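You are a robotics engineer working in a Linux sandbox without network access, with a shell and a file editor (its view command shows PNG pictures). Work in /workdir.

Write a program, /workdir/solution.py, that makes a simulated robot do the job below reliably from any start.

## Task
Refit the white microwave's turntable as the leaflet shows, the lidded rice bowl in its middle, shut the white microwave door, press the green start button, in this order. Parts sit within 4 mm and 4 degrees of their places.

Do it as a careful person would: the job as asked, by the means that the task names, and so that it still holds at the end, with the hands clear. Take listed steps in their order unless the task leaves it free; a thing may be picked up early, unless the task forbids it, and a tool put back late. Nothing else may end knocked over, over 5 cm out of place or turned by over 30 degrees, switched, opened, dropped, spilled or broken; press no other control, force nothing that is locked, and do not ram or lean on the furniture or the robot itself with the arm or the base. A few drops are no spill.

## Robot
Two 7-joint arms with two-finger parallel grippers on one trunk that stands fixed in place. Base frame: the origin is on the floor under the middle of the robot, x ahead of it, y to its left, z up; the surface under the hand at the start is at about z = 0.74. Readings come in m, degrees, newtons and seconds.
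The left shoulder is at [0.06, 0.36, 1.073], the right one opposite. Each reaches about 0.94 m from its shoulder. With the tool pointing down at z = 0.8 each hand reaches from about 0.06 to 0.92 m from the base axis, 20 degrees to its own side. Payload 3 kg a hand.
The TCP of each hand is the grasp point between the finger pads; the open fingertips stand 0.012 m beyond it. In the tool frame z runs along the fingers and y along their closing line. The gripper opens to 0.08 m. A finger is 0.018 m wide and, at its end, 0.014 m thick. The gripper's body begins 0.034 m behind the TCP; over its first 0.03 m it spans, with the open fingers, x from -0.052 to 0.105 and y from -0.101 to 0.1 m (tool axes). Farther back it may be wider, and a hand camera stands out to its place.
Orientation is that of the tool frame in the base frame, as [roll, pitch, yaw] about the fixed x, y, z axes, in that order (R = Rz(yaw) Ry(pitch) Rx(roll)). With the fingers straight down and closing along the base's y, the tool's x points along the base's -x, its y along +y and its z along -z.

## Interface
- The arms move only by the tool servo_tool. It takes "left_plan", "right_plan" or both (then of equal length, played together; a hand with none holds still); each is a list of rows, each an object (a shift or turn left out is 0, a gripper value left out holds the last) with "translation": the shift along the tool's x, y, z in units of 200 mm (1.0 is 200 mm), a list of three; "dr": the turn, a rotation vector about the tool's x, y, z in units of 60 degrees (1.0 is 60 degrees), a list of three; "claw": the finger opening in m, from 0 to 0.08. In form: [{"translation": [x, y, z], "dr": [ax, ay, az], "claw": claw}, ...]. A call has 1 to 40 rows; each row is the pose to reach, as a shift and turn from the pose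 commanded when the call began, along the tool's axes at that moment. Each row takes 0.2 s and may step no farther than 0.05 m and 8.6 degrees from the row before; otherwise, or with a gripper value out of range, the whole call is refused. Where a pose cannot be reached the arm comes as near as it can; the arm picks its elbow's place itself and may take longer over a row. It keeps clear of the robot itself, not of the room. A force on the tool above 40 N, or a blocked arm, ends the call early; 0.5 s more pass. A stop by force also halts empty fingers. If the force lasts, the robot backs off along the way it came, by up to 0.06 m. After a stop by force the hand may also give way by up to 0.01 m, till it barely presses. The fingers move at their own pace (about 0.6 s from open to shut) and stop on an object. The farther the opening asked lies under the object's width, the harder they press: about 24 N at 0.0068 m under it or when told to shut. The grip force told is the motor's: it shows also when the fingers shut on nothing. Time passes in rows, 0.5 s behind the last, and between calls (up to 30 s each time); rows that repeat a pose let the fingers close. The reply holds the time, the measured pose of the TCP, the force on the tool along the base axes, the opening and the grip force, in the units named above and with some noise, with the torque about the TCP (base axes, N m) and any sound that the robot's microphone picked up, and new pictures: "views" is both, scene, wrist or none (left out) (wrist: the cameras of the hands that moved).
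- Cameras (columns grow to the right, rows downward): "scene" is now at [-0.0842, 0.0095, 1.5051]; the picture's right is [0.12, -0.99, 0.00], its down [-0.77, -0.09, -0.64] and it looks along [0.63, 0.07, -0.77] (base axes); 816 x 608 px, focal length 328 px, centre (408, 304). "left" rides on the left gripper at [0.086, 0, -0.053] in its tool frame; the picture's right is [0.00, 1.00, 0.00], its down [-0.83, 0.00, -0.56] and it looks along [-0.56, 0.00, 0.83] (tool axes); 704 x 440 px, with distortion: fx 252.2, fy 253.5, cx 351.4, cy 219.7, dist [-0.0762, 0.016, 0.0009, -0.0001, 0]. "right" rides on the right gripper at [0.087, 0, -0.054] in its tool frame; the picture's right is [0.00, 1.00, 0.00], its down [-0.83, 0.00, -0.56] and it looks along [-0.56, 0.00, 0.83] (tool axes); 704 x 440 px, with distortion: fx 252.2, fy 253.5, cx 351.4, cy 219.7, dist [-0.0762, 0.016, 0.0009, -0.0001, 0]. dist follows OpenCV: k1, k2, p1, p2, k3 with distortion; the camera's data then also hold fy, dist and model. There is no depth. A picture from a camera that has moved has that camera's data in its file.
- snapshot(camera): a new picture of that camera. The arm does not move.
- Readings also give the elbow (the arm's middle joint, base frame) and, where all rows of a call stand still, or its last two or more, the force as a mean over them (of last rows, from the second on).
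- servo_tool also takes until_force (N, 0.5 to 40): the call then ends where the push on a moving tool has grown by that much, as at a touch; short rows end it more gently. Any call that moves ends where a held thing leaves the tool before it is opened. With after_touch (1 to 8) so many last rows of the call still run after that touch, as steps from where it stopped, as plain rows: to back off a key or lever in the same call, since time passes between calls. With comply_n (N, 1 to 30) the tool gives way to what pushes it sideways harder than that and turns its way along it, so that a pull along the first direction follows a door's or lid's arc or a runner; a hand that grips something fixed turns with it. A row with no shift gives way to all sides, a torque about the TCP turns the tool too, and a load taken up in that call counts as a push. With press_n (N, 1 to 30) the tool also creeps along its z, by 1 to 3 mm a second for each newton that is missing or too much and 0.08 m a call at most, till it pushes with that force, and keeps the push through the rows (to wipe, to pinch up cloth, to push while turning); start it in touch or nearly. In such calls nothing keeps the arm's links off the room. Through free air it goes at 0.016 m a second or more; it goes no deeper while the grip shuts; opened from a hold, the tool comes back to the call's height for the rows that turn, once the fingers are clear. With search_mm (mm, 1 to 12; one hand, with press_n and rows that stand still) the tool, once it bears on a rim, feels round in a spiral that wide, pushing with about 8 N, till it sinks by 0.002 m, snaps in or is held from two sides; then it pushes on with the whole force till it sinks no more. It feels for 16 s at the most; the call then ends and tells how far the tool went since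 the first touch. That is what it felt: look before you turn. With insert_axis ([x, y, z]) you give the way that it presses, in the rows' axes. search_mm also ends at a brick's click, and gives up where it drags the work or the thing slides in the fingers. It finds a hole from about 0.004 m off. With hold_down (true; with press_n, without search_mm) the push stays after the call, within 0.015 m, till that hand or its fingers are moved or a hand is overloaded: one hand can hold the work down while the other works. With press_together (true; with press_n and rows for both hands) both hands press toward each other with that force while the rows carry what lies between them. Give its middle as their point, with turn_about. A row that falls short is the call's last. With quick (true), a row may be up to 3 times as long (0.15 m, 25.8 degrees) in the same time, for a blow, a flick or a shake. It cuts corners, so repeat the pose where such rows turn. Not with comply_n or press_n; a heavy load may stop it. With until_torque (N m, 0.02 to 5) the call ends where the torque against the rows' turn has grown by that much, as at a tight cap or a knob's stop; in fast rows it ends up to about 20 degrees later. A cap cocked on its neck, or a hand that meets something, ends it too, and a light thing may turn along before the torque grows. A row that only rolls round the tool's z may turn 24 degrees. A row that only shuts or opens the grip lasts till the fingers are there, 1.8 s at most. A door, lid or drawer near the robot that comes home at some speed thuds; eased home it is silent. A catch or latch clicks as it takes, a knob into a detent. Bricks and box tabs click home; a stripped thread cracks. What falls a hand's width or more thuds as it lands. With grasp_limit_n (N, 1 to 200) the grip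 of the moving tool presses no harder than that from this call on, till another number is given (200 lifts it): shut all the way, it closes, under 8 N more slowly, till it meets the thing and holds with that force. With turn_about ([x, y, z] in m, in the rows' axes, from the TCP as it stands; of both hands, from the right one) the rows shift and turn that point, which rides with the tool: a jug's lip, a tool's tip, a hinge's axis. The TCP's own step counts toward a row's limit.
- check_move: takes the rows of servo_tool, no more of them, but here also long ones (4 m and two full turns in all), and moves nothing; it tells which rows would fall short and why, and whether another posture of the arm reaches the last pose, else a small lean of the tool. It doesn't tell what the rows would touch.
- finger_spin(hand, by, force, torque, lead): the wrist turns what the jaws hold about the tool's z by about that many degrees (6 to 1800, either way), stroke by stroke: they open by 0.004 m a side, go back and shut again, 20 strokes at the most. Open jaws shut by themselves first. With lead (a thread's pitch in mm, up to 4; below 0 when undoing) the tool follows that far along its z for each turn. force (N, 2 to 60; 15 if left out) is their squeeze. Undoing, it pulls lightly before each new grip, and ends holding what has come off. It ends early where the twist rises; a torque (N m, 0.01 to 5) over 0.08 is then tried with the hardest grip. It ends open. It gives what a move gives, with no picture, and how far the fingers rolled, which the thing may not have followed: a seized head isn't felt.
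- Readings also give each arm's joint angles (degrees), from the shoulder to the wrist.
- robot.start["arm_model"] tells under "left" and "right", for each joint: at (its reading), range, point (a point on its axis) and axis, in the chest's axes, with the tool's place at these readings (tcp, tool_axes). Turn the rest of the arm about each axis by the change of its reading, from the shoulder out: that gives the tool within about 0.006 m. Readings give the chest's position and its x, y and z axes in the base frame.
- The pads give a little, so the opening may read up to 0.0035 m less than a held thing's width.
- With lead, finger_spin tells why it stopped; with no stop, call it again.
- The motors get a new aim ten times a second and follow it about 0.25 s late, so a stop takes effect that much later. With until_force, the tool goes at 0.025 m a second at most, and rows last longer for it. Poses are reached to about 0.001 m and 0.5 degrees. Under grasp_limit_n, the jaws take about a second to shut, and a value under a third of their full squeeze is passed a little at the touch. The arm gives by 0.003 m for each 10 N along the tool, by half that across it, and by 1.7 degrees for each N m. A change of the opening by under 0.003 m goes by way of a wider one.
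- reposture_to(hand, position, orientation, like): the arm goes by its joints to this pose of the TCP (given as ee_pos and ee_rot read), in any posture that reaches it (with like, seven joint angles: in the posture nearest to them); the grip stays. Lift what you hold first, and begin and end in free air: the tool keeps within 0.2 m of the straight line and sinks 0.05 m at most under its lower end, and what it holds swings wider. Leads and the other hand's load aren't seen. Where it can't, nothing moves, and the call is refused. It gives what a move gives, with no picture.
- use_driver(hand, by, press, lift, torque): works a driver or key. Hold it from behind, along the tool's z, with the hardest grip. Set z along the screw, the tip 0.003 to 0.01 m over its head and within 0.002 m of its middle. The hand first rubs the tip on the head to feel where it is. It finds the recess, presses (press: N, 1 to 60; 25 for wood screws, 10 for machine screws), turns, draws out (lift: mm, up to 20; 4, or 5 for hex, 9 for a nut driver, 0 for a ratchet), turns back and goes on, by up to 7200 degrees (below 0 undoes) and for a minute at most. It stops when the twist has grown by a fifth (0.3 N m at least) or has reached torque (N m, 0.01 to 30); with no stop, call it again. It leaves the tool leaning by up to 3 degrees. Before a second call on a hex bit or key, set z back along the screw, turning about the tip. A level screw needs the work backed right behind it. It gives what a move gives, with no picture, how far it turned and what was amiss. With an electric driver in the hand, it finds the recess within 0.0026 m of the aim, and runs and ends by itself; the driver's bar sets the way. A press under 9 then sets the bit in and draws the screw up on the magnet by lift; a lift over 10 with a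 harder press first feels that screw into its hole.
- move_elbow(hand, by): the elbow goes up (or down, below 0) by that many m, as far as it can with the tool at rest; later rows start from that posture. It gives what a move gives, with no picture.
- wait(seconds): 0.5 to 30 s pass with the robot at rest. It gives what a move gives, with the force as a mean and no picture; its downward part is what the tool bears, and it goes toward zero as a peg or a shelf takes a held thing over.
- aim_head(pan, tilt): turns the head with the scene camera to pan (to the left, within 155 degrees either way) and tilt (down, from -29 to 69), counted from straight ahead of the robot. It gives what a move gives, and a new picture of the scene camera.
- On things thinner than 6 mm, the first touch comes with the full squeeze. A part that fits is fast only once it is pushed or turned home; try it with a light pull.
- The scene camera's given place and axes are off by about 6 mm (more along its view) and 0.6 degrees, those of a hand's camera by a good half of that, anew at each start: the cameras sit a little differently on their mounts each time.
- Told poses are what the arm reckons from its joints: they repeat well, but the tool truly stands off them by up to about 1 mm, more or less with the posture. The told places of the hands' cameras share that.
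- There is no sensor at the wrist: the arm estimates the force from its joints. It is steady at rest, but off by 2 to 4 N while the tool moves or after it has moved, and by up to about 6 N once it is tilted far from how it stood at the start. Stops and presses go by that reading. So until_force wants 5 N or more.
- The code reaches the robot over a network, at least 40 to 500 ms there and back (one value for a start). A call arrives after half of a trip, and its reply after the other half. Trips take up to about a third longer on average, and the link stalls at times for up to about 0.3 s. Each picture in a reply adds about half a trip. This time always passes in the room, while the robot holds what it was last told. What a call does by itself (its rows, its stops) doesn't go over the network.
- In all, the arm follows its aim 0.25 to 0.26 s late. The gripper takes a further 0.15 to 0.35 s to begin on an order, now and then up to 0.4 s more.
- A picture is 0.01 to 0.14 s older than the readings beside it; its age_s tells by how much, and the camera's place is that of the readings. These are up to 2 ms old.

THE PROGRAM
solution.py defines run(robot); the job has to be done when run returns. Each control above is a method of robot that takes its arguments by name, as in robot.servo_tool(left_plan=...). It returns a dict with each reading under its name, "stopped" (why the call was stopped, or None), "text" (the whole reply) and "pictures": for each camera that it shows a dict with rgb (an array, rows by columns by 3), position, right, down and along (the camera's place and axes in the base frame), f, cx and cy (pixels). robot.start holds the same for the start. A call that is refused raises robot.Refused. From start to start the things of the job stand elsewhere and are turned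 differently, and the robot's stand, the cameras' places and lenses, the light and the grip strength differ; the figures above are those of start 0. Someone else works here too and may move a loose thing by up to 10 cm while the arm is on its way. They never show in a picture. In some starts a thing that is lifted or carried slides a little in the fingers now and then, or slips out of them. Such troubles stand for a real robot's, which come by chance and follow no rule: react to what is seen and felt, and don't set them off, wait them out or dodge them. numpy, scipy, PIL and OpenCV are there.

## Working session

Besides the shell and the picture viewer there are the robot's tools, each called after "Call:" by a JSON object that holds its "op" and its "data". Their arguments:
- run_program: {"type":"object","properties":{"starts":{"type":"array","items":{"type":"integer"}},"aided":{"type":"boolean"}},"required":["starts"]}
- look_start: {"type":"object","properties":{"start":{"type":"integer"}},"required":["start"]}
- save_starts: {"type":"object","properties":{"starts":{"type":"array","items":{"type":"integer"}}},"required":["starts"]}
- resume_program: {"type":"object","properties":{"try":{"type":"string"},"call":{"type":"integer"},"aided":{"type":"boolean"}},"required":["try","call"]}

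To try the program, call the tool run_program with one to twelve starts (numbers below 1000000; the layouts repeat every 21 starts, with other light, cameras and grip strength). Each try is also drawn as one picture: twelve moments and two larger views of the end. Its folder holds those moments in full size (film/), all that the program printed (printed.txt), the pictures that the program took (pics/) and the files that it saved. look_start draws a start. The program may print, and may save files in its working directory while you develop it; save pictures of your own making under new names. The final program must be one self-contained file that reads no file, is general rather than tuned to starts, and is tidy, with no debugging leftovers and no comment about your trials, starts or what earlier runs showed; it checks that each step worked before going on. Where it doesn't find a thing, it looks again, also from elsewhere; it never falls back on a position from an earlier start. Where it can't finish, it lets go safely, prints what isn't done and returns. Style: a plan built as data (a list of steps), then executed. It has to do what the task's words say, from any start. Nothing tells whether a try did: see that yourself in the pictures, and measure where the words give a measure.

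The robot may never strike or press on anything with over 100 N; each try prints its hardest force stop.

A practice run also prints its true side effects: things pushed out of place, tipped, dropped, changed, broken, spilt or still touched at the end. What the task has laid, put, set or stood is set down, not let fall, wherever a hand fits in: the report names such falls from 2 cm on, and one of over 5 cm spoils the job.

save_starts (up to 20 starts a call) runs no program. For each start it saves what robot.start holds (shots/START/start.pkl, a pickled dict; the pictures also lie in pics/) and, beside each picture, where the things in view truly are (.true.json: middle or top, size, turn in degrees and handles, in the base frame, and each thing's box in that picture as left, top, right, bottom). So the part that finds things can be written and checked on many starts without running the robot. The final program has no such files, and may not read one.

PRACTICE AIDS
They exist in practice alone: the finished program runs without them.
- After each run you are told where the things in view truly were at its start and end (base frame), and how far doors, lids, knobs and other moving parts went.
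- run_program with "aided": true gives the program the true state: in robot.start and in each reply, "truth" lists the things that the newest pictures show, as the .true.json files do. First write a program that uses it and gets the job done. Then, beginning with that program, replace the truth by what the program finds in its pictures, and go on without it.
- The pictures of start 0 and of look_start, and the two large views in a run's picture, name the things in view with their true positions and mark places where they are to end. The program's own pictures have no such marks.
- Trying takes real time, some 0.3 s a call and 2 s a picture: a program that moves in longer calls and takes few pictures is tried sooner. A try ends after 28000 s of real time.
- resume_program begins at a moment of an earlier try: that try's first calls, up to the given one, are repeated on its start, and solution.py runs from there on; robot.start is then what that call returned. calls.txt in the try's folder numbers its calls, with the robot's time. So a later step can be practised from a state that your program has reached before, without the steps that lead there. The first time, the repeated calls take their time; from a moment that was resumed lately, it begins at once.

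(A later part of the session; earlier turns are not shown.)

```bash
cd /workdir/dev && wc -l [a-h]_*.py && cat a_geom.py b_view.py
```

```text
  201 a_geom.py
  187 b_view.py
  123 c_things.py
  307 d_cell.py
  152 e_survey.py
  185 f_transfer.py
  447 g_parts.py
  153 h_job.py
 1755 total
from collections.abc import Callable
from contextlib import suppress
from dataclasses import dataclass
from itertools import product

import cv2
import numpy as np
from scipy.spatial.distance import cdist
from scipy.spatial.transform import Rotation

UP = np.array([0.0, 0.0, 1.0])


# ---------------------------------------------------------------- poses

def turn(axis, degrees):
    """Rotation matrix about an axis."""
    axis = np.asarray(axis, float)
    return Rotation.from_rotvec(axis / np.linalg.norm(axis) * np.radians(degrees)).as_matrix()


def heading(degrees):
    """Level unit vector."""
    a = np.radians(degrees)
    return np.stack([np.cos(a), np.sin(a), 0 * a], -1)


def bearing(vector):
    return np.degrees(np.arctan2(vector[1], vector[0]))


def wrap(degrees, period=360.0):
    return (degrees + period / 2) % period - period / 2


class Pose:
    """A rigid placement: position p and axes R (columns)."""

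    def __init__(self, p, R=np.eye(3)):
        self.p, self.R = np.array(p, float), np.array(R, float)

    @staticmethod
    def from_axes(p, axes):
        return Pose(p, Rotation.from_matrix(np.transpose(axes)).as_matrix())

    def __mul__(self, other):
        return Pose(self.p + self.R @ other.p, self.R @ other.R)

    def __add__(self, shift):
        return Pose(self.p + shift, self.R)

    def inverse(self):
        return Pose(-self.R.T @ self.p, self.R.T)

    def apply(self, points):
        return np.asarray(points, float) @ self.R.T + self.p

    def turned(self, axis, degrees, about):
        R = turn(axis, degrees)
        return Pose(about + R @ (self.p - about), R @ self.R)

    def rotvec_to(self, other):
        return Rotation.from_matrix(self.R.T @ other.R).as_rotvec()

    def steps_to(self, other, stride, degrees):
        """Evenly spaced poses on the straight way to another pose, that one included."""
        w = self.rotvec_to(other)
        n = int(np.ceil(max(np.linalg.norm(other.p - self.p) / stride,
                            np.degrees(np.linalg.norm(w)) / degrees, 1)))
        return [Pose(self.p + (other.p - self.p) * k / n,
                     self.R @ Rotation.from_rotvec(w * k / n).as_matrix()) for k in range(1, n + 1)]

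    @property
    def yaw(self):
        return np.degrees(np.arctan2(self.R[1, 0] - self.R[0, 1], self.R[0, 0] + self.R[1, 1]))

    @property
    def heading(self):
        return bearing(self.R[:, 2])

    @property
    def dip(self):
        return self.tilt - 90

    @property
    def tilt(self):
        return np.degrees(np.arccos(np.clip(self.R[2, 2], -1, 1)))


def level(p, yaw=0.0):
    return Pose(p, turn(UP, yaw))


def tool(p, yaw, dip, roll=0.0):
    """Tool pose that points along a heading, dip degrees under level; at roll 0 the camera is on top."""
    ahead, d = heading(yaw), np.radians(dip)
    z = ahead * np.cos(d) - UP * np.sin(d)
    x = ahead * np.sin(d) + UP * np.cos(d)
    return Pose(p, np.c_[x, np.cross(z, x), z] @ turn(UP, roll))


# ---------------------------------------------------------------- the arm's shape and reach

def ball_grid(xs, ys, zs, radius):
    return [(x, y, z, radius) for x, y, z in product(xs, ys, zs)]


HAND_BALLS = np.array(
    ball_grid((-.01, .01), np.linspace(-.09, .09, 7), (-.048,), .012)           # palm
    + ball_grid((0,), np.linspace(-.079, .079, 7), (-.066, -.092), .025)        # body
    + ball_grid((0,), (-.07, .07), (-.12,), .024)                               # plug and guiding grip
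    + ball_grid((0,), (0,), (-.125, -.15, -.175), .046)                         # wrist
    + ball_grid((0,), (0,), (-.2, -.225, -.245), .049)
    + ball_grid((-.047,), (-.008, .008), (-.05,), .007)                         # block on the back
    + ball_grid((-.04,), (0,), (-.066, -.088), .017)
    + ball_grid((-.036,), (-.028, .028), (-.054, -.08), .011)
    + ball_grid((-.028,), (-.05, .05), (-.052, -.08), .011)
    + ball_grid((.103,), (-.008, .008), (-.067,), .008)                         # camera and bracket
    + ball_grid((.093,), (-.008, .008), (-.053,), .008)
    + [(.092, 0, -.066, .018), (.06, 0, -.08, .013), (0, 0, -.08, .034)])


def finger_balls(opening):
    sides = np.array([-1, 1])
    return np.array(ball_grid((0,), sides * (opening / 2 + .006), (.003,), .009)
                    + ball_grid((0,), sides * (opening / 2 + .015), (-.022,), .012))


def placed(balls, pose):
    return np.c_[pose.apply(balls[:, :3]), balls[:, 3]]


def carried(balls, p, R):
    """Balls (x, y, z, radius) of a body, at many of its placements."""
    centres = p[:, None] + balls[:, :3] @ R.transpose(0, 2, 1)
    return np.concatenate([centres, np.broadcast_to(balls[:, 3:], (len(p), len(balls), 1))], 2)


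class Chain:
    """Kinematics of one arm, for many postures at once (joint angles in degrees)."""

    def __init__(self, model, chest, inward):
        self.zero = np.array(model["at"])
        self.low, self.high = np.array(model["range"]).T
        self.points = chest.apply(model["point"])
        axes = np.array(model["axis"]) @ chest.R.T
        self.axes = axes / np.linalg.norm(axes, axis=1)[:, None]
        self.skews = [np.cross(np.eye(3), a) for a in self.axes]
        self.tcp = chest * Pose.from_axes(model["tcp"], model["tool_axes"])
        self.inward = inward

    def frames(self, Q):
        """Tool positions, tool axes, joint points and joint axes."""
        angles = np.radians(Q - self.zero)[:, :, None, None]
        R, t = np.tile(np.eye(3), (len(Q), 1, 1)), np.zeros((len(Q), 3))
        points, axes = [], []
        for i, K in enumerate(self.skews):
            points.append(R @ self.points[i] + t)
            axes.append(R @ self.axes[i])
            R = R @ (np.eye(3) + np.sin(angles[:, i]) * K + (1 - np.cos(angles[:, i])) * (K @ K))
            t = points[-1] - R @ self.points[i]
        return R @ self.tcp.p + t, R @ self.tcp.R, np.stack(points, 1), np.stack(axes, 1)

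    def pose(self, q):
        p, R, _, _ = self.frames(np.array([q], float))
        return Pose(p[0], R[0])

    def approach(self, Q, goal, rounds):
        """Least-motion steps toward a pose, as the arm itself takes them; gives postures and misses."""
        for _ in range(rounds):
            p, R, points, axes = self.frames(Q)
            error = np.c_[goal.p - p, Rotation.from_matrix(goal.R @ R.transpose(0, 2, 1)).as_rotvec()]
            Jt = np.concatenate([np.cross(axes, p[:, None] - points), axes], 2)
            step = (Jt @ np.linalg.solve(Jt.transpose(0, 2, 1) @ Jt + 1e-5 * np.eye(6), error[..., None]))[..., 0]
            Q = Q + np.degrees(step / np.maximum(1, np.abs(step).max(1) / 0.4)[:, None])
        return Q, np.linalg.norm(error, axis=1)

    def slack(self, Q):
        """Degrees left to the nearest joint limit."""
        return np.minimum(Q - self.low, self.high - Q).min(-1)

    def postures(self, goal, count=120):
        """A spread of elbow-up postures that reach a pose."""
        seeds = np.random.default_rng(0).uniform([-60, -20, -100, 50, -160, -25, -200],
                                                 [120, 90, 100, 150, 160, 70, 110], (count, 7))
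        Q, miss = self.approach(seeds, goal, 25)
        Q[:, 6] = wrap(Q[:, 6] + 45) - 45
        Q = Q[(miss < 1e-3) & (self.slack(Q) > 1.5) & (np.abs(Q[:, 2]) < 125)]
        return Q[np.unique(np.round(Q / 10), axis=0, return_index=True)[1]]

    def links(self, Q):
        """Balls that cover the arm from the upper arm to the wrist."""
        _, _, points, axes = self.frames(Q)
        elbow, wrist, fore = points[:, 3], points[:, 5], axes[:, 4] * self.inward
        across, side = axes[:, 3], axes[:, 5] * self.inward
        balls = [(elbow + across * s, .065) for s in (-.05, .05)]
        balls += [((points[:, 1] + 3 * points[:, 2]) / 4, .07)]
        balls += [(wrist - fore * back + side * out, radius) for back, out, radius in (
            (.33, 0, .06), (.27, 0, .06), (.22, 0, .06), (.18, .04, .055), (.13, .075, .038),
            (.09, .085, .036), (.05, .085, .04), (0, .08, .05), (0, .04, .052), (0, -.01, .054))]
        return np.stack([np.c_[centres, np.full(len(Q), radius)] for centres, radius in balls], 1)


# ---------------------------------------------------------------- matching outlines to pictures

def line(*corners, step=0.004):
    """An outline is an array of short segments; this one runs through the corners."""
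    points = [np.array(corners[0], float)]
    for corner in corners[1:]:
        count = int(np.ceil(np.linalg.norm(corner - points[-1]) / step))
        points += list(np.linspace(points[-1], corner, count + 1)[1:])
    return np.stack([points[:-1], points[1:]], 1)


def circle(radius, z, count=48, centre=(0, 0)):
    points = radius * heading(np.linspace(0, 360, count + 1)) + (*centre, z)
    return np.stack([points[:-1], points[1:]], 1)


def threefold(outline):
    return np.concatenate([outline @ turn(UP, a).T for a in (0, 120, 240)])


def flattened(points, eye):
    """How points appear to an eye that looks at the origin."""
    rays = (points - eye) @ Rotation.align_vectors([-eye], [UP])[0].as_matrix()
    return np.float32(rays[:, :2] / rays[:, 2:])


def silhouette(profile, eye, count=120):
    """The outline of a convex turned body with these (radius, height) corners, seen from a point."""
    points = np.concatenate([circle(radius, z, 120)[:, 0] for radius, z in profile])
    flat = flattened(points, eye)
    hull = cv2.convexHull(flat, clockwise=True, returnPoints=False).ravel()
    hull = np.append(hull, hull[0])
    run = np.append(0, np.cumsum(np.linalg.norm(np.diff(flat[hull], axis=0), axis=1)))
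    even = np.stack([np.interp(np.linspace(0, run[-1], count + 1), run, axis) for axis in points[hull].T], 1)
    return np.stack([even[:-1], even[1:]], 1)


def merged(silhouettes, eye):
    """The outline round several bodies."""
    borders = [flattened(outline[:, 0], eye) for outline in silhouettes]
    return np.array([segment for outline, own in zip(silhouettes, borders)
                     for segment, point in zip(outline, flattened(outline.mean(1), eye))
                     if all(border is own or cv2.pointPolygonTest(border, point, True) < -.003 for border in borders)])


def nudged(pose, offsets):
    """Positions and axes of a pose after each offset: a shift, and a turn vector in degrees."""
    return pose.p + offsets[:, :3], Rotation.from_rotvec(offsets[:, 3:], degrees=True).as_matrix() @ pose.R


HUES = {"blue": (-1, 0, 1), "yellow": (.5, .5, -1), "green": (-1, 1, 0)}


class View:
    """A picture with its camera's pose (x right, y down, z ahead)."""

    def __init__(self, picture, camera, screens):
        self.rgb = np.asarray(picture["rgb"], np.float32)
        self.camera, self.screens = camera, screens
        self.focal = np.float32([picture["f"], picture.get("fy", picture["f"])])
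        self.centre = np.float32([picture["cx"], picture["cy"]])
        self.distortion = [float(k) for k in picture.get("dist", [0] * 5)]
        self.fields = {}

    def project(self, points):
        local = np.float32((points - self.camera.p) @ self.camera.R)
        depth = np.maximum(local[..., 2], 1e-3)
        x, y = local[..., 0] / depth, local[..., 1] / depth
        k1, k2, p1, p2, k3 = self.distortion
        r2 = np.minimum(x * x + y * y, 9)
        gain = 1 + r2 * (k1 + r2 * (k2 + r2 * k3)) + 2 * p1 * y + 2 * p2 * x
        return np.stack([x * gain + p2 * r2, y * gain + p1 * r2], -1) * self.focal + self.centre

    def visible(self, outline, pose):
        """Those segments of an outline that are in the picture and hidden by neither fingers nor furniture."""
        points = pose.apply(outline.mean(1))
        pixels = self.project(points)
        rays = points[:, None] + (self.camera.p - points)[:, None] * np.linspace(.04, .8, 30)[:, None]
        shown = (self.screens.gap(np.pad(rays, ((0, 0), (0, 0), (0, 1)))) > 0) & (
            (pixels > 4) & (pixels < np.array(self.rgb.shape[1::-1]) - 8)).all(1)
        return outline[shown] if shown.mean() > .2 else outline

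    def channel(self, tint):
        """The picture as brightness, or as how strongly each pixel leans to a colour."""
        if tint in HUES:
            return np.clip(self.rgb @ np.float32(HUES[tint]) / (self.rgb.max(2) + 15), 0, .6)
        return np.sqrt(self.rgb + 8)

    def edges(self, tint, blur):
        """Per pixel: the edge's strength (0 to 1) as a vector at twice its angle, and the gradient."""
        if (tint, blur) not in self.fields:
            gx, gy = gradients(self.channel(tint), blur)
            doubled = np.dstack([(gy * gy - gx * gx).sum(2), (-2 * gx * gy).sum(2)])
            size = np.sqrt(np.linalg.norm(doubled, axis=2, keepdims=True)) + 1e-6
            doubled /= size * (size + (.03 / blur if tint in HUES else 2 * np.median(size)))
            if tint == "glass":
                gx, gy = gradients(self.rgb @ np.float32((-.7, 1, -.3)) / (self.rgb.max(2) + 15), 2.5)
            self.fields[tint, blur] = np.dstack([doubled, gx.sum(2), gy.sum(2)])
        return self.fields[tint, blur]

    def trace(self, segments):
        """Middles and unit directions of segments in the picture."""
        ends = self.project(segments)
        along = ends[..., 1, :] - ends[..., 0, :]
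        return ends.mean(-2), along / (np.linalg.norm(along, axis=-1, keepdims=True) + 1e-9)

    def support(self, pixels, along, tint, blur):
        """How well the picture's edges run in these directions, from -1 to 1; a tint must be on their left."""
        field = sample(self.edges(tint, blur), pixels)
        u, v = along[..., 0], along[..., 1]
        match = field[..., 0] * (u * u - v * v) + field[..., 1] * 2 * u * v
        return match * np.where(field[..., 2] * v > field[..., 3] * u, 1, .35) if tint else match

    def scores(self, outline, pose, offsets, tint=None, blur=1.0):
        """Mean support of an outline at each offset from a pose."""
        means = []
        for first in range(0, len(offsets), 2000):
            p, R = nudged(pose, offsets[first:first + 2000])
            points = p[:, None] + outline.reshape(-1, 3) @ R.transpose(0, 2, 1)
            means.append(self.support(*self.trace(points.reshape(len(p), -1, 2, 3)), tint, blur).mean(1))
        return np.concatenate(means)

    def pulls(self, outline, pose, spread, reach, tint):
        """Per segment: pixels to the edge nearby, that edge's strength, and pixels moved by each spread."""
        pixels, along = self.trace(pose.apply(outline))
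        normal = along[:, ::-1] * (1, -1)
        steps = np.linspace(-reach, reach, 41)
        probes = pixels[:, None] + steps[:, None] * normal[:, None]
        strength = np.maximum(self.support(probes, along[:, None], tint, 1.0), 1e-3)
        strength = strength / (1 - .9 * strength)
        peak = steps[np.argmax(strength / (1 + (steps / reach) ** 2), 1)]
        weights = strength ** 3 * (np.abs(steps - peak[:, None]) < 1.2)
        p, R = nudged(pose, np.diag(spread) / 10)
        moved = np.array([self.trace(Pose(*nudge).apply(outline))[0] for nudge in zip(p, R)])
        return (weights @ steps / weights.sum(1), np.minimum(strength.max(1), 1),
                ((moved - pixels) * normal).sum(2).T * 10)


def gradients(image, blur):
    smooth = cv2.GaussianBlur(image, (0, 0), blur)
    return [np.atleast_3d(cv2.Scharr(smooth, -1, i, 1 - i)) / 32 for i in (1, 0)]


def sample(image, pixels):
    return cv2.remap(image, np.float32(pixels), None, cv2.INTER_LINEAR)


def settle(view, outline, pose, spread, tint=None, reaches=(5, 4, 3, 2.5, 2, 2)):
    """Draws an outline onto the edges near it, as far as the spread (m, degrees) makes likely."""
    spread, x, fitted = np.array(spread, float), np.zeros(6), pose
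    for reach in reaches:
        gaps, strength, J = view.pulls(outline, fitted, spread, reach, tint)
        step = np.zeros(6)
        for _ in range(4):
            weights = strength ** 2 / (1 + ((gaps - J @ step) / (reach / 4)) ** 2)
            step = np.linalg.solve(J.T * weights @ J + np.eye(6), J.T * weights @ gaps - x)
        x = x + step
        p, R = nudged(pose, np.array([x * spread]))
        fitted = Pose(p[0], R[0])
    return fitted, view.scores(outline, fitted, np.zeros((1, 6)), tint)[0]


def matches(view, outline, pose, offsets, spread, tint=None, blur=1.5, tries=4):
    """Settles an outline from the most promising offsets; yields poses with their scores."""
    scores = view.scores(outline, pose, offsets, tint, blur)
    for _ in range(tries):
        best = offsets[[np.argmax(scores)]]
        p, R = nudged(pose, best)
        yield settle(view, outline, Pose(p[0], R[0]), spread, tint, (3, 2.5, 2, 2, 2))
        scores[(np.abs(offsets - best) <= spread).all(1)] = -1


def best_of(fits):
    return max(fits, key=lambda fit: fit[1])


def search(*arguments, **options):
    return best_of(matches(*arguments, **options))


def grid(**spans):
    """Offsets on a grid; each of x, y, z, roll, pitch, yaw may be given as (half range, step)."""
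    axes = [spans.get(name, (0, 1)) for name in ("x", "y", "z", "roll", "pitch", "yaw")]
    values = [np.arange(-round(half / step), round(half / step) + 1) * step for half, step in axes]
    return np.stack(np.meshgrid(*values), -1).reshape(-1, 6).astype(float)
```

```bash
cd /workdir/dev && cat c_things.py d_cell.py
```

```text
# ---------------------------------------------------------------- the things of the job
# The room's frame has its origin on the ground under the drive shaft, with x into the cavity.
# A part's frame has its origin in the middle of its underside, with x along a lobe or a wheel.

COUNTER, FLOOR, CEILING = .74, .782, 1.0
FRONT, PANEL = -.131, -.163
START_BUTTON = np.array([-.169, -.245, .812])
HINGE = np.array([-.161, .168, .89])

FURNITURE = np.array([
    [(FRONT, -.28, .76), (.16, .168, FLOOR)],       # cavity floor
    [(FRONT, -.28, CEILING), (.16, .168, 1.02)],    # roof
    [(FRONT, .151, .76), (.16, .168, 1.02)],        # left wall
    [(FRONT, -.28, .76), (.16, -.151, 1.02)],       # right wall
    [(.135, -.28, .76), (.16, .168, 1.02)],         # back wall
    [(PANEL, -.28, .76), (0, -.169, 1.02)],         # panel
    [(-.17, -.263, .8), (0, -.185, .824)],          # buttons
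    [(-.183, -.247, .866), (0, -.199, .914)],       # dial
    [(-.11, -.3, 1.02), (.15, .17, 1.29)],          # leaflet
    [(-.42, -.8, 0), (.5, -.602, 3)],               # side wall of the room
    [(-.4, .23, 0), (.5, 2, .93)],                  # sink unit
    [(-.385, -.33, 0), (.5, .23, COUNTER)],
    [(-.275, -.6, 0), (.5, 0, COUNTER)]])
OPEN_DOOR = np.array([[(-.498, .136, .76), (-.161, .168, 1.02)], [(-.48, .136, .79), (-.452, .213, .99)]])
SHUT_DOOR = np.array([[(-.163, -.169, .76), (FRONT, .168, 1.02)], [(-.208, -.151, .79), (FRONT, -.123, .99)]])


def inside(place):
    return place.p[0] > FRONT and abs(place.p[1]) < .15 and place.p[2] > .77


def upright(x, ys, zs, step=.01):
    """Outline of a rectangle that faces the robot."""
    return line(*[(x, ys[i], zs[k]) for i, k in ((0, 0), (0, 1), (1, 1), (1, 0), (0, 0))], step=step)


PANEL_OUTLINE = upright(PANEL, (-.1795, -.268), (.7735, 1.005))
MOUTH_OUTLINE = upright(FRONT, (-.151, .147), (.785, CEILING), .015)
MICROWAVE_OUTLINE = np.concatenate([PANEL_OUTLINE, MOUTH_OUTLINE])
BUTTON_OUTLINE = upright(START_BUTTON[0], (-.229, -.261), (.824, .802), .002)
SHAFT_TOP = np.array([0, 0, .788])


def pad_outline(opening):
    """The edges of both finger pads that the hand's camera sees, in the tool frame."""
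    edges = [((8.7, 9.2, -5), (8.7, 9.2, 8)), ((8, 7.95, -6.3), (-7, 7.95, -6.3)),
             ((8.7, 2, 9), (8.7, 8.5, 9)), ((-8.7, 2, -6), (-8.7, 7.5, -6))]
    pad = np.concatenate([line(*ends, step=1) for ends in edges]) / 1000 + (0, opening / 2, 0)
    return np.concatenate([pad, pad * (1, -1, 1)])


def hoop(radius, z, thickness, count):
    return [(*(radius * heading(a) + UP * z), thickness) for a in np.linspace(0, 360, count, endpoint=False)]


@dataclass(eq=False)
class Part:
    name: str
    radius: float
    rest: float                 # height of its underside where it waits
    seat: float                 # and where it belongs
    balls: np.ndarray
    body: Callable              # the outline that it is found by, from an eye point in its frame
    marks: Callable = None      # the outline that tells its yaw; it repeats every third of a turn
    tint: str = None
    fades: Callable = None      # whether the tint is lost in a close view, or before the white microwave
    least_score: float = .3

    def tint_at(self, pose, close=False):
        return None if self.fades and self.fades(close, pose.p[2] > .77) else self.tint

    def outline(self, view, pose):
        eye = pose.inverse().apply(view.camera.p)
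        marks = [self.marks(eye)] if self.marks not in (None, self.body) and eye[2] > .05 else []
        return view.visible(np.concatenate([self.body(eye), *marks]), pose)


def lobes(eye):
    corners = [(x, y, 11.7) for x, y in ((7, -4.3), (17, -4.3), (19.4, 0), (17, 4.3), (7, 4.3))]
    return threefold(line(*corners, step=2.5) / 1000)


def band(eye):
    return np.concatenate([circle(.0865, .0095), circle(.0808, .0095)[:, ::-1]])


def wheels(eye):
    """As much of them as the band does not hide."""
    outlines = []
    for yaw in (0, 120, 240):
        axle = tool(heading(yaw) * .0885 + UP * .007, yaw, 0)
        outline = silhouette(((.005, 0), (.0065, .0015), (.0065, .006), (.005, .0075)), axle.inverse().apply(eye), 16)
        outlines.append(axle.apply(outline[outline.mean(1)[:, 2] > .0003]))
    points = np.concatenate(outlines).mean(1)
    at_band_top = points + (eye - points) * np.maximum(.0095 - points[:, 2:], 0) / eye[2]
    return np.concatenate(outlines)[np.linalg.norm(at_band_top[:, :2], axis=1) > .0865]


def hub(eye):
    return np.concatenate([circle(.022, -.001, 24), threefold(circle(.005, -.002, 10, (-.0155, 0)))])


def dome(eye):
    skirt = silhouette(((.053, 0), (.0543, .002), (.0543, .009)), eye, 70)
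    brim = silhouette(((.064, .007), (.064, .01), (.04, .013), (.012, .0155)), eye, 90)
    knob = silhouette(((.0107, .014), (.0107, .036)), eye, 50)
    return merged([skirt, brim, knob], eye)


COUPLER = Part("drive coupler", .02, COUNTER, .783, np.array(hoop(.014, .008, .005, 3)),
               lobes, lobes, "bright", lambda close, raised: raised, least_score=.5)
RING = Part("roller ring", .097, COUNTER, FLOOR, np.array(hoop(.0835, .0075, .004, 60) + hoop(.092, .009, .0055, 3)),
            band, wheels, "bright", lambda close, raised: close and raised, least_score=.33)
PLATE = Part("glass turntable", .1225, .78, .796, np.array(hoop(.117, .011, .006, 48) + hoop(.09, .007, .004, 16)),
             lambda eye: silhouette(((.104, 0), (.1225, .0118), (.1205, .015)), eye), hub, "glass", least_score=.37)
BOWL = Part("rice bowl", .0605, COUNTER, .8006, np.array(hoop(.052, .046, .01, 24) + hoop(.03, .023, .02, 8)),
            lambda eye: circle(.048, .0265), tint="yellow")
LID = Part("lid", .064, COUNTER, .849,
           np.array(hoop(.06, .007, .004, 36) + hoop(.035, .009, .005, 12) + [(0, 0, .026, .011)]),
           dome, tint="blue", fades=lambda close, raised: close)
PARTS = (COUPLER, RING, PLATE, BOWL, LID)


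# ---------------------------------------------------------------- moving the robot

PARKED = np.array([0.0, -50, 0, 125, 0, 105, 90])
ROOMY = .012


class Trouble(Exception):
    """A step did not work out."""


class Obstacles:
    """Boxes, upright posts (x, y, top, radius) and balls to keep clear of."""

    def __init__(self, boxes, posts, balls):
        self.boxes, self.posts, self.balls = np.float32(boxes), posts, balls

    def gap(self, balls):
        """Least clearance of each set of balls."""
        centres = np.float32(balls[..., :3]).reshape(-1, 3)
        x, y, z = (np.maximum(self.boxes[:, 0, i, None] - c, c - self.boxes[:, 1, i, None])
                   for i, c in enumerate(centres.T))
        gaps = [outside(x, y, z),
                outside(cdist(self.posts[:, :2], centres[:, :2]) - self.posts[:, 3:],
                        centres[:, 2] - self.posts[:, 2:3]),
                cdist(self.balls[:, :3], centres) - self.balls[:, 3:]]
        return (np.concatenate(gaps).min(0).reshape(balls.shape[:-1]) - balls[..., 3]).min(-1)

    def gap_along(self, balls, poses):
        """Least clearance of a body over some placements."""
        return self.gap(carried(balls, np.array([k.p for k in poses]), np.array([k.R for k in poses]))).min()


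def outside(*excesses):
    """Signed distance to a solid, from how far a point lies beyond it along each of its axes."""
    return np.sqrt(sum(np.maximum(e, 0) ** 2 for e in excesses)) + np.minimum(np.max(excesses, 0), 0)


def dense(way, stride=.02, degrees=6):
    return [way[0]] + [pose for a, b in zip(way, way[1:]) for pose in a.steps_to(b, stride, degrees)]


class Cell:
    """The robot, and what it knows of the room."""

    def __init__(self, robot):
        self.robot = robot
        self.readings = dict(robot.start)
        self.places = {}
        self.sounds = []
        self.failures = []      # trips of the present step that were stopped on the way
        self.corrections = 0    # how often its part was taken up again in the cavity
        self.door = OPEN_DOOR
        self.left, self.right = self.arms = Arm(self, "left"), Arm(self, "right")
        self.stand_at(Pose((0, 0, 0)))

    def stand_at(self, base):
        """Sets where the robot's base is in the room's frame."""
        self.base = base
        chest = base * Pose.from_axes(self.readings["chest position"], self.readings["chest axes"])
        for arm, inward in zip(self.arms, (-1, 1)):
            arm.chain = Chain(self.readings["arm_model"][arm.name], chest, inward)
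        self.posts = np.array([(*(arm.chain.points[1] + UP * .06), .1) for arm in self.arms]
                              + [(*base.apply((-.14, 0, 1.6)), .03), (*base.apply((-2, 0, .74)), 2.19)])

    def call(self, control, **arguments):
        try:
            reply = getattr(self.robot, control)(**arguments)
        except self.robot.Refused as refusal:
            raise Trouble(f"{control} was refused: {refusal}") from None
        self.readings.update(reply)
        self.sounds.append(reply.get("heard") or "")
        return reply

    def heard(self, sound):
        return any(sound in noise for noise in self.sounds)

    def seat_of(self, part):
        """Where a part belongs; the bowl and the lid follow what they stand on."""
        support, share = {BOWL: (PLATE, .5), LID: (BOWL, 1)}.get(part, (None, 0))
        return np.append(self.places[support].p[:2] * share if support else (0, 0), part.seat)

    def seated(self, part):
        place = self.places[part]
        return np.linalg.norm(place.p - self.seat_of(part)) < .0036 and place.tilt < 3.5

    def obstacles(self, without=(), balls=np.empty((0, 4))):
        parts = [placed(part.balls, place) for part, place in self.places.items() if part not in without]
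        return Obstacles(np.concatenate([FURNITURE, self.door]), self.posts, np.concatenate([balls, *parts]))


class Arm:
    JOINT_WEIGHTS = np.array([1, 1, .8, .8, .5, .4, .25])

    def __init__(self, cell, name):
        self.cell, self.name = cell, name
        self.chain = None
        self.mount_error = Pose((0, 0, 0))
        self.load = None        # the part in the fingers
        self.hold = None        # and its pose in the tool frame
        self.trail = []         # the tool's ways, and the postures left, since it took the part up

    def read(self, key):
        return np.array(self.cell.readings[f"{self.name}_{key}"], float)

    @property
    def pose(self):
        R = Rotation.from_euler("xyz", self.read("ee_rot"), degrees=True).as_matrix()
        return self.cell.base * Pose(self.read("ee_pos"), R)

    @property
    def posture(self):
        return self.read("joint angles")

    @property
    def opening(self):
        return float(self.read("opening"))

    @property
    def other(self):
        return self.cell.left if self is self.cell.right else self.cell.right

    def look(self):
        picture = self.cell.call("snapshot", camera=self.name)["pictures"][self.name]
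        told = Pose.from_axes(picture["position"], [picture[axis] for axis in ("right", "down", "along")])
        fingers = placed(finger_balls(self.opening + .01) + (0, 0, 0, .002), self.pose)
        return View(picture, self.pose * self.mount_error * self.pose.inverse() * self.cell.base * told,
                    self.cell.obstacles(PARTS, fingers))

    # -- moves of the tool

    def servo(self, poses, claws=None, **options):
        """Plays one row per pose; gives the reason for a stop, if any."""
        origin = self.pose
        for first in range(0, len(poses), 40):
            rows = [{"translation": (origin.inverse().apply(pose.p) / .2).tolist(),
                     "dr": (np.degrees(origin.rotvec_to(pose)) / 60).tolist()} for pose in poses[first:first + 40]]
            if claws is not None:
                for row, claw in zip(rows, np.broadcast_to(claws, len(poses))[first:]):
                    row["claw"] = float(np.clip(claw, 0, .08))
            stopped = self.cell.call("servo_tool", **{f"{self.name}_plan": rows}, **options)["stopped"]
            if stopped:
                return stopped
            origin = poses[first + len(rows) - 1]
        return None

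    def move(self, *goals, stride=.03, degrees=7, claw=None, **options):
        """Goes through free air on straight lines."""
        way = dense([self.pose, *goals], stride, degrees)
        stopped = self.servo(way[1:] + way[-1:], claw, **options)
        self.trail.append(way[:np.argmin([np.linalg.norm(pose.p - self.pose.p) for pose in way]) + 1])
        if stopped or np.linalg.norm(self.pose.p - goals[-1].p) > .012:
            raise Trouble(f"the {self.name} arm did not get through: {stopped or 'out of reach'}")

    def touch(self, goal, force=6, stride=.003):
        """Creeps toward a pose; tells whether it met something."""
        return bool(self.servo(self.pose.steps_to(goal, stride, 2), until_force=force))

    def grip(self, opening, force=200):
        self.servo([self.pose] * 3, opening, grasp_limit_n=force)

    def retrace(self):
        """Goes back to where it took its load up."""
        for stretch in self.trail[::-1]:
            if isinstance(stretch, list):
                self.servo(dense([self.pose, *stretch[::-1]], .03, 7))
            else:
                self.travel(stretch)

    # -- planning

    def obstacles(self, without=()):
        other = self.other
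        return self.cell.obstacles((*without, self.load), other.balls(other.posture[None])[0])

    def hand_balls(self):
        """Balls that cover the hand and its load, in the tool frame."""
        load = [placed(self.load.balls, self.hold)] if self.load else []
        return np.concatenate([HAND_BALLS, finger_balls(self.opening), *load])

    def balls(self, Q):
        return np.concatenate([self.chain.links(Q), carried(self.hand_balls(), *self.chain.frames(Q)[:2])], 1)

    def follow(self, Q, way, obstacles):
        """Runs postures along a way; gives those that get through and the least room each had."""
        room = np.full(len(Q), np.inf)
        for pose in dense(way):
            if len(Q):
                Q, miss = self.chain.approach(Q, pose, 2)
                room = np.min([room, obstacles.gap(self.chain.links(Q)), .0013 * (self.chain.slack(Q) + 1)], 0)
                alive = (room > 0) & (miss < .03)
                Q, room = Q[alive], room[alive]
        return Q, room

    def plan(self, way, obstacles):
        """The least room that the arm has on a way, and the posture to begin it in."""
        Q, room = self.follow(self.chain.postures(way[-1]), way[::-1], obstacles)
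        if not len(Q):
            return 0.0, None
        best = np.argmax(np.minimum(room, .025) - 2e-5 * np.abs(Q - self.posture) @ self.JOINT_WEIGHTS)
        return room[best], Q[best]

    def route(self, goal, stride):
        """Postures that lead to another one, clear of the room (two random trees, then shortcuts)."""
        obstacles, ends = self.obstacles(), np.array([self.posture, goal])
        end_gaps = obstacles.gap(self.balls(ends)) - .003

        def length(change):
            return np.linalg.norm(change * self.JOINT_WEIGHTS, axis=-1)

        def advance(a, b):
            Q = np.linspace(a, b, int(length(a - b) / 2.5) + 2)
            needed = np.minimum(.03, (end_gaps + .0006 * length(Q[:, None] - ends)).min(1))
            free = obstacles.gap(self.balls(Q)) > needed
            return (b, True) if free.all() else (Q[max(np.argmin(free) - 1, 0)], False)

        random = np.random.default_rng(stride)
        trees = [[[ends[0]]], [[ends[1]]]]
        joined = advance(*ends)[1]
        for k in range(500):
            if joined:
                break
            aim = ends[0] + (ends[1] - ends[0]) * random.random() + (0, -20, 0, 0, 0, 15, 0)
            aim = np.clip(aim + random.normal(size=7) * min(15 + k / 5, 50), self.chain.low + 4, self.chain.high - 4)
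            for tree in (trees[k % 2], trees[1 - k % 2]):
                branch = min(tree, key=lambda branch: length(branch[-1] - aim))
                aim, joined = advance(branch[-1], aim)
                tree.append(branch + [aim])
        if not joined:
            raise Trouble(f"the {self.name} arm found no free way")
        way = trees[0][-1] + trees[1][-1][::-1]
        way = way[:1] + [q for a, b in zip(way, way[1:]) for q in np.linspace(a, b, 5)[1:]]
        stops, i = [], 0
        while i < len(way) - 1:
            k = next(k for k in range(len(way) - 1, i, -1) if k == i + 1 or advance(way[i], way[k])[1])
            stops += list(np.linspace(way[i], way[k], int(length(way[i] - way[k]) / stride) + 2)[1:])
            i = k
        return stops

    def travel(self, goal):
        """Goes by the joints to a posture."""
        self.trail.append(self.posture)
        for stride in (55, 35, 70, 22, 45, 28):
            for q in self.route(goal, stride):
                pose = self.cell.base.inverse() * self.chain.pose(q)
                angles = Rotation.from_matrix(pose.R).as_euler("xyz", degrees=True)
                try:
                    reply = self.cell.call("reposture_to", hand=self.name, position=pose.p.tolist(),
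                                           orientation=angles.tolist(), like=q.tolist())
                except Trouble:
                    break
                if reply["stopped"]:
                    raise Trouble(f"the {self.name} arm did not get through: {reply['stopped']}")
                if np.abs(self.posture - q).max() > 20:
                    break
            else:
                return
        raise Trouble(f"the {self.name} arm could not take up its posture")

    def openings_near(self, pose):
        """Poses in open air that the hand reaches from a pose on a straight line, the best first."""
        shifts = np.array(list(product(np.arange(0, -.3, -.04), (0, -.04, .04), (0, .02, .05, .09, .14))))
        p = (pose.p + np.linspace(0, 1, 9)[:, None, None] * shifts).reshape(-1, 3)
        gaps = self.obstacles().gap(carried(self.hand_balls(), p, pose.R[None])).reshape(9, -1)
        merit = np.minimum(gaps[-1], .04) - .05 * np.linalg.norm(shifts, axis=1)
        free = gaps.min(0) > min(gaps[0, 0] - .001, .008)
        return [pose + shift for shift in shifts[free][np.argsort(-merit[free])][:25:5]]

    def way_out(self):
        exits = (pose for pose in self.openings_near(self.pose) if self.glides([pose], [], self.obstacles(), 0))
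        return next(exits, self.pose)

    def go(self, *way, without=()):
        """Goes to the first pose of a way, in a posture in which the arm can follow the rest."""
        obstacles = self.obstacles(without)
        if self.glides(way[:1], way[1:], obstacles, ROOMY):
            return self.move(way[0])
        room, posture, entry = 0, None, None
        for pose in (*self.openings_near(way[0]), way[0]):
            if room < ROOMY and (planned := self.plan([pose, *way], obstacles))[0] > room:
                (room, posture), entry = planned, pose
        if posture is None:
            raise Trouble(f"the {self.name} arm has no room for its move")
        enough = min(.7 * room, ROOMY)
        if self.glides(way[:1], way[1:], obstacles, enough):
            return self.move(way[0])
        leave = self.way_out()
        if self.glides([leave, entry, way[0]], way[1:], obstacles, enough):
            return self.move(leave, entry, way[0])
        self.move(leave)
        self.travel(posture)
        self.move(way[0])

    def glides(self, lead, rest, obstacles, enough):
        """Whether straight moves through some poses are free, and leave the arm enough room for the rest."""
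        here, hand, around = self.pose, self.hand_balls(), self.obstacles()
        needed = min(around.gap_along(hand, [here, lead[-1]]) - .002, .015)
        if around.gap_along(hand, dense([here, *lead])) < needed:
            return False
        Q, _ = self.follow(self.posture[None], dense([here, *lead])[1:], around)
        return (self.follow(Q, [lead[-1], *rest], obstacles)[1] > enough).any()

    def park(self):
        if np.abs(self.posture - PARKED).max() > 8:
            self.move(self.way_out())
            self.travel(PARKED)
```

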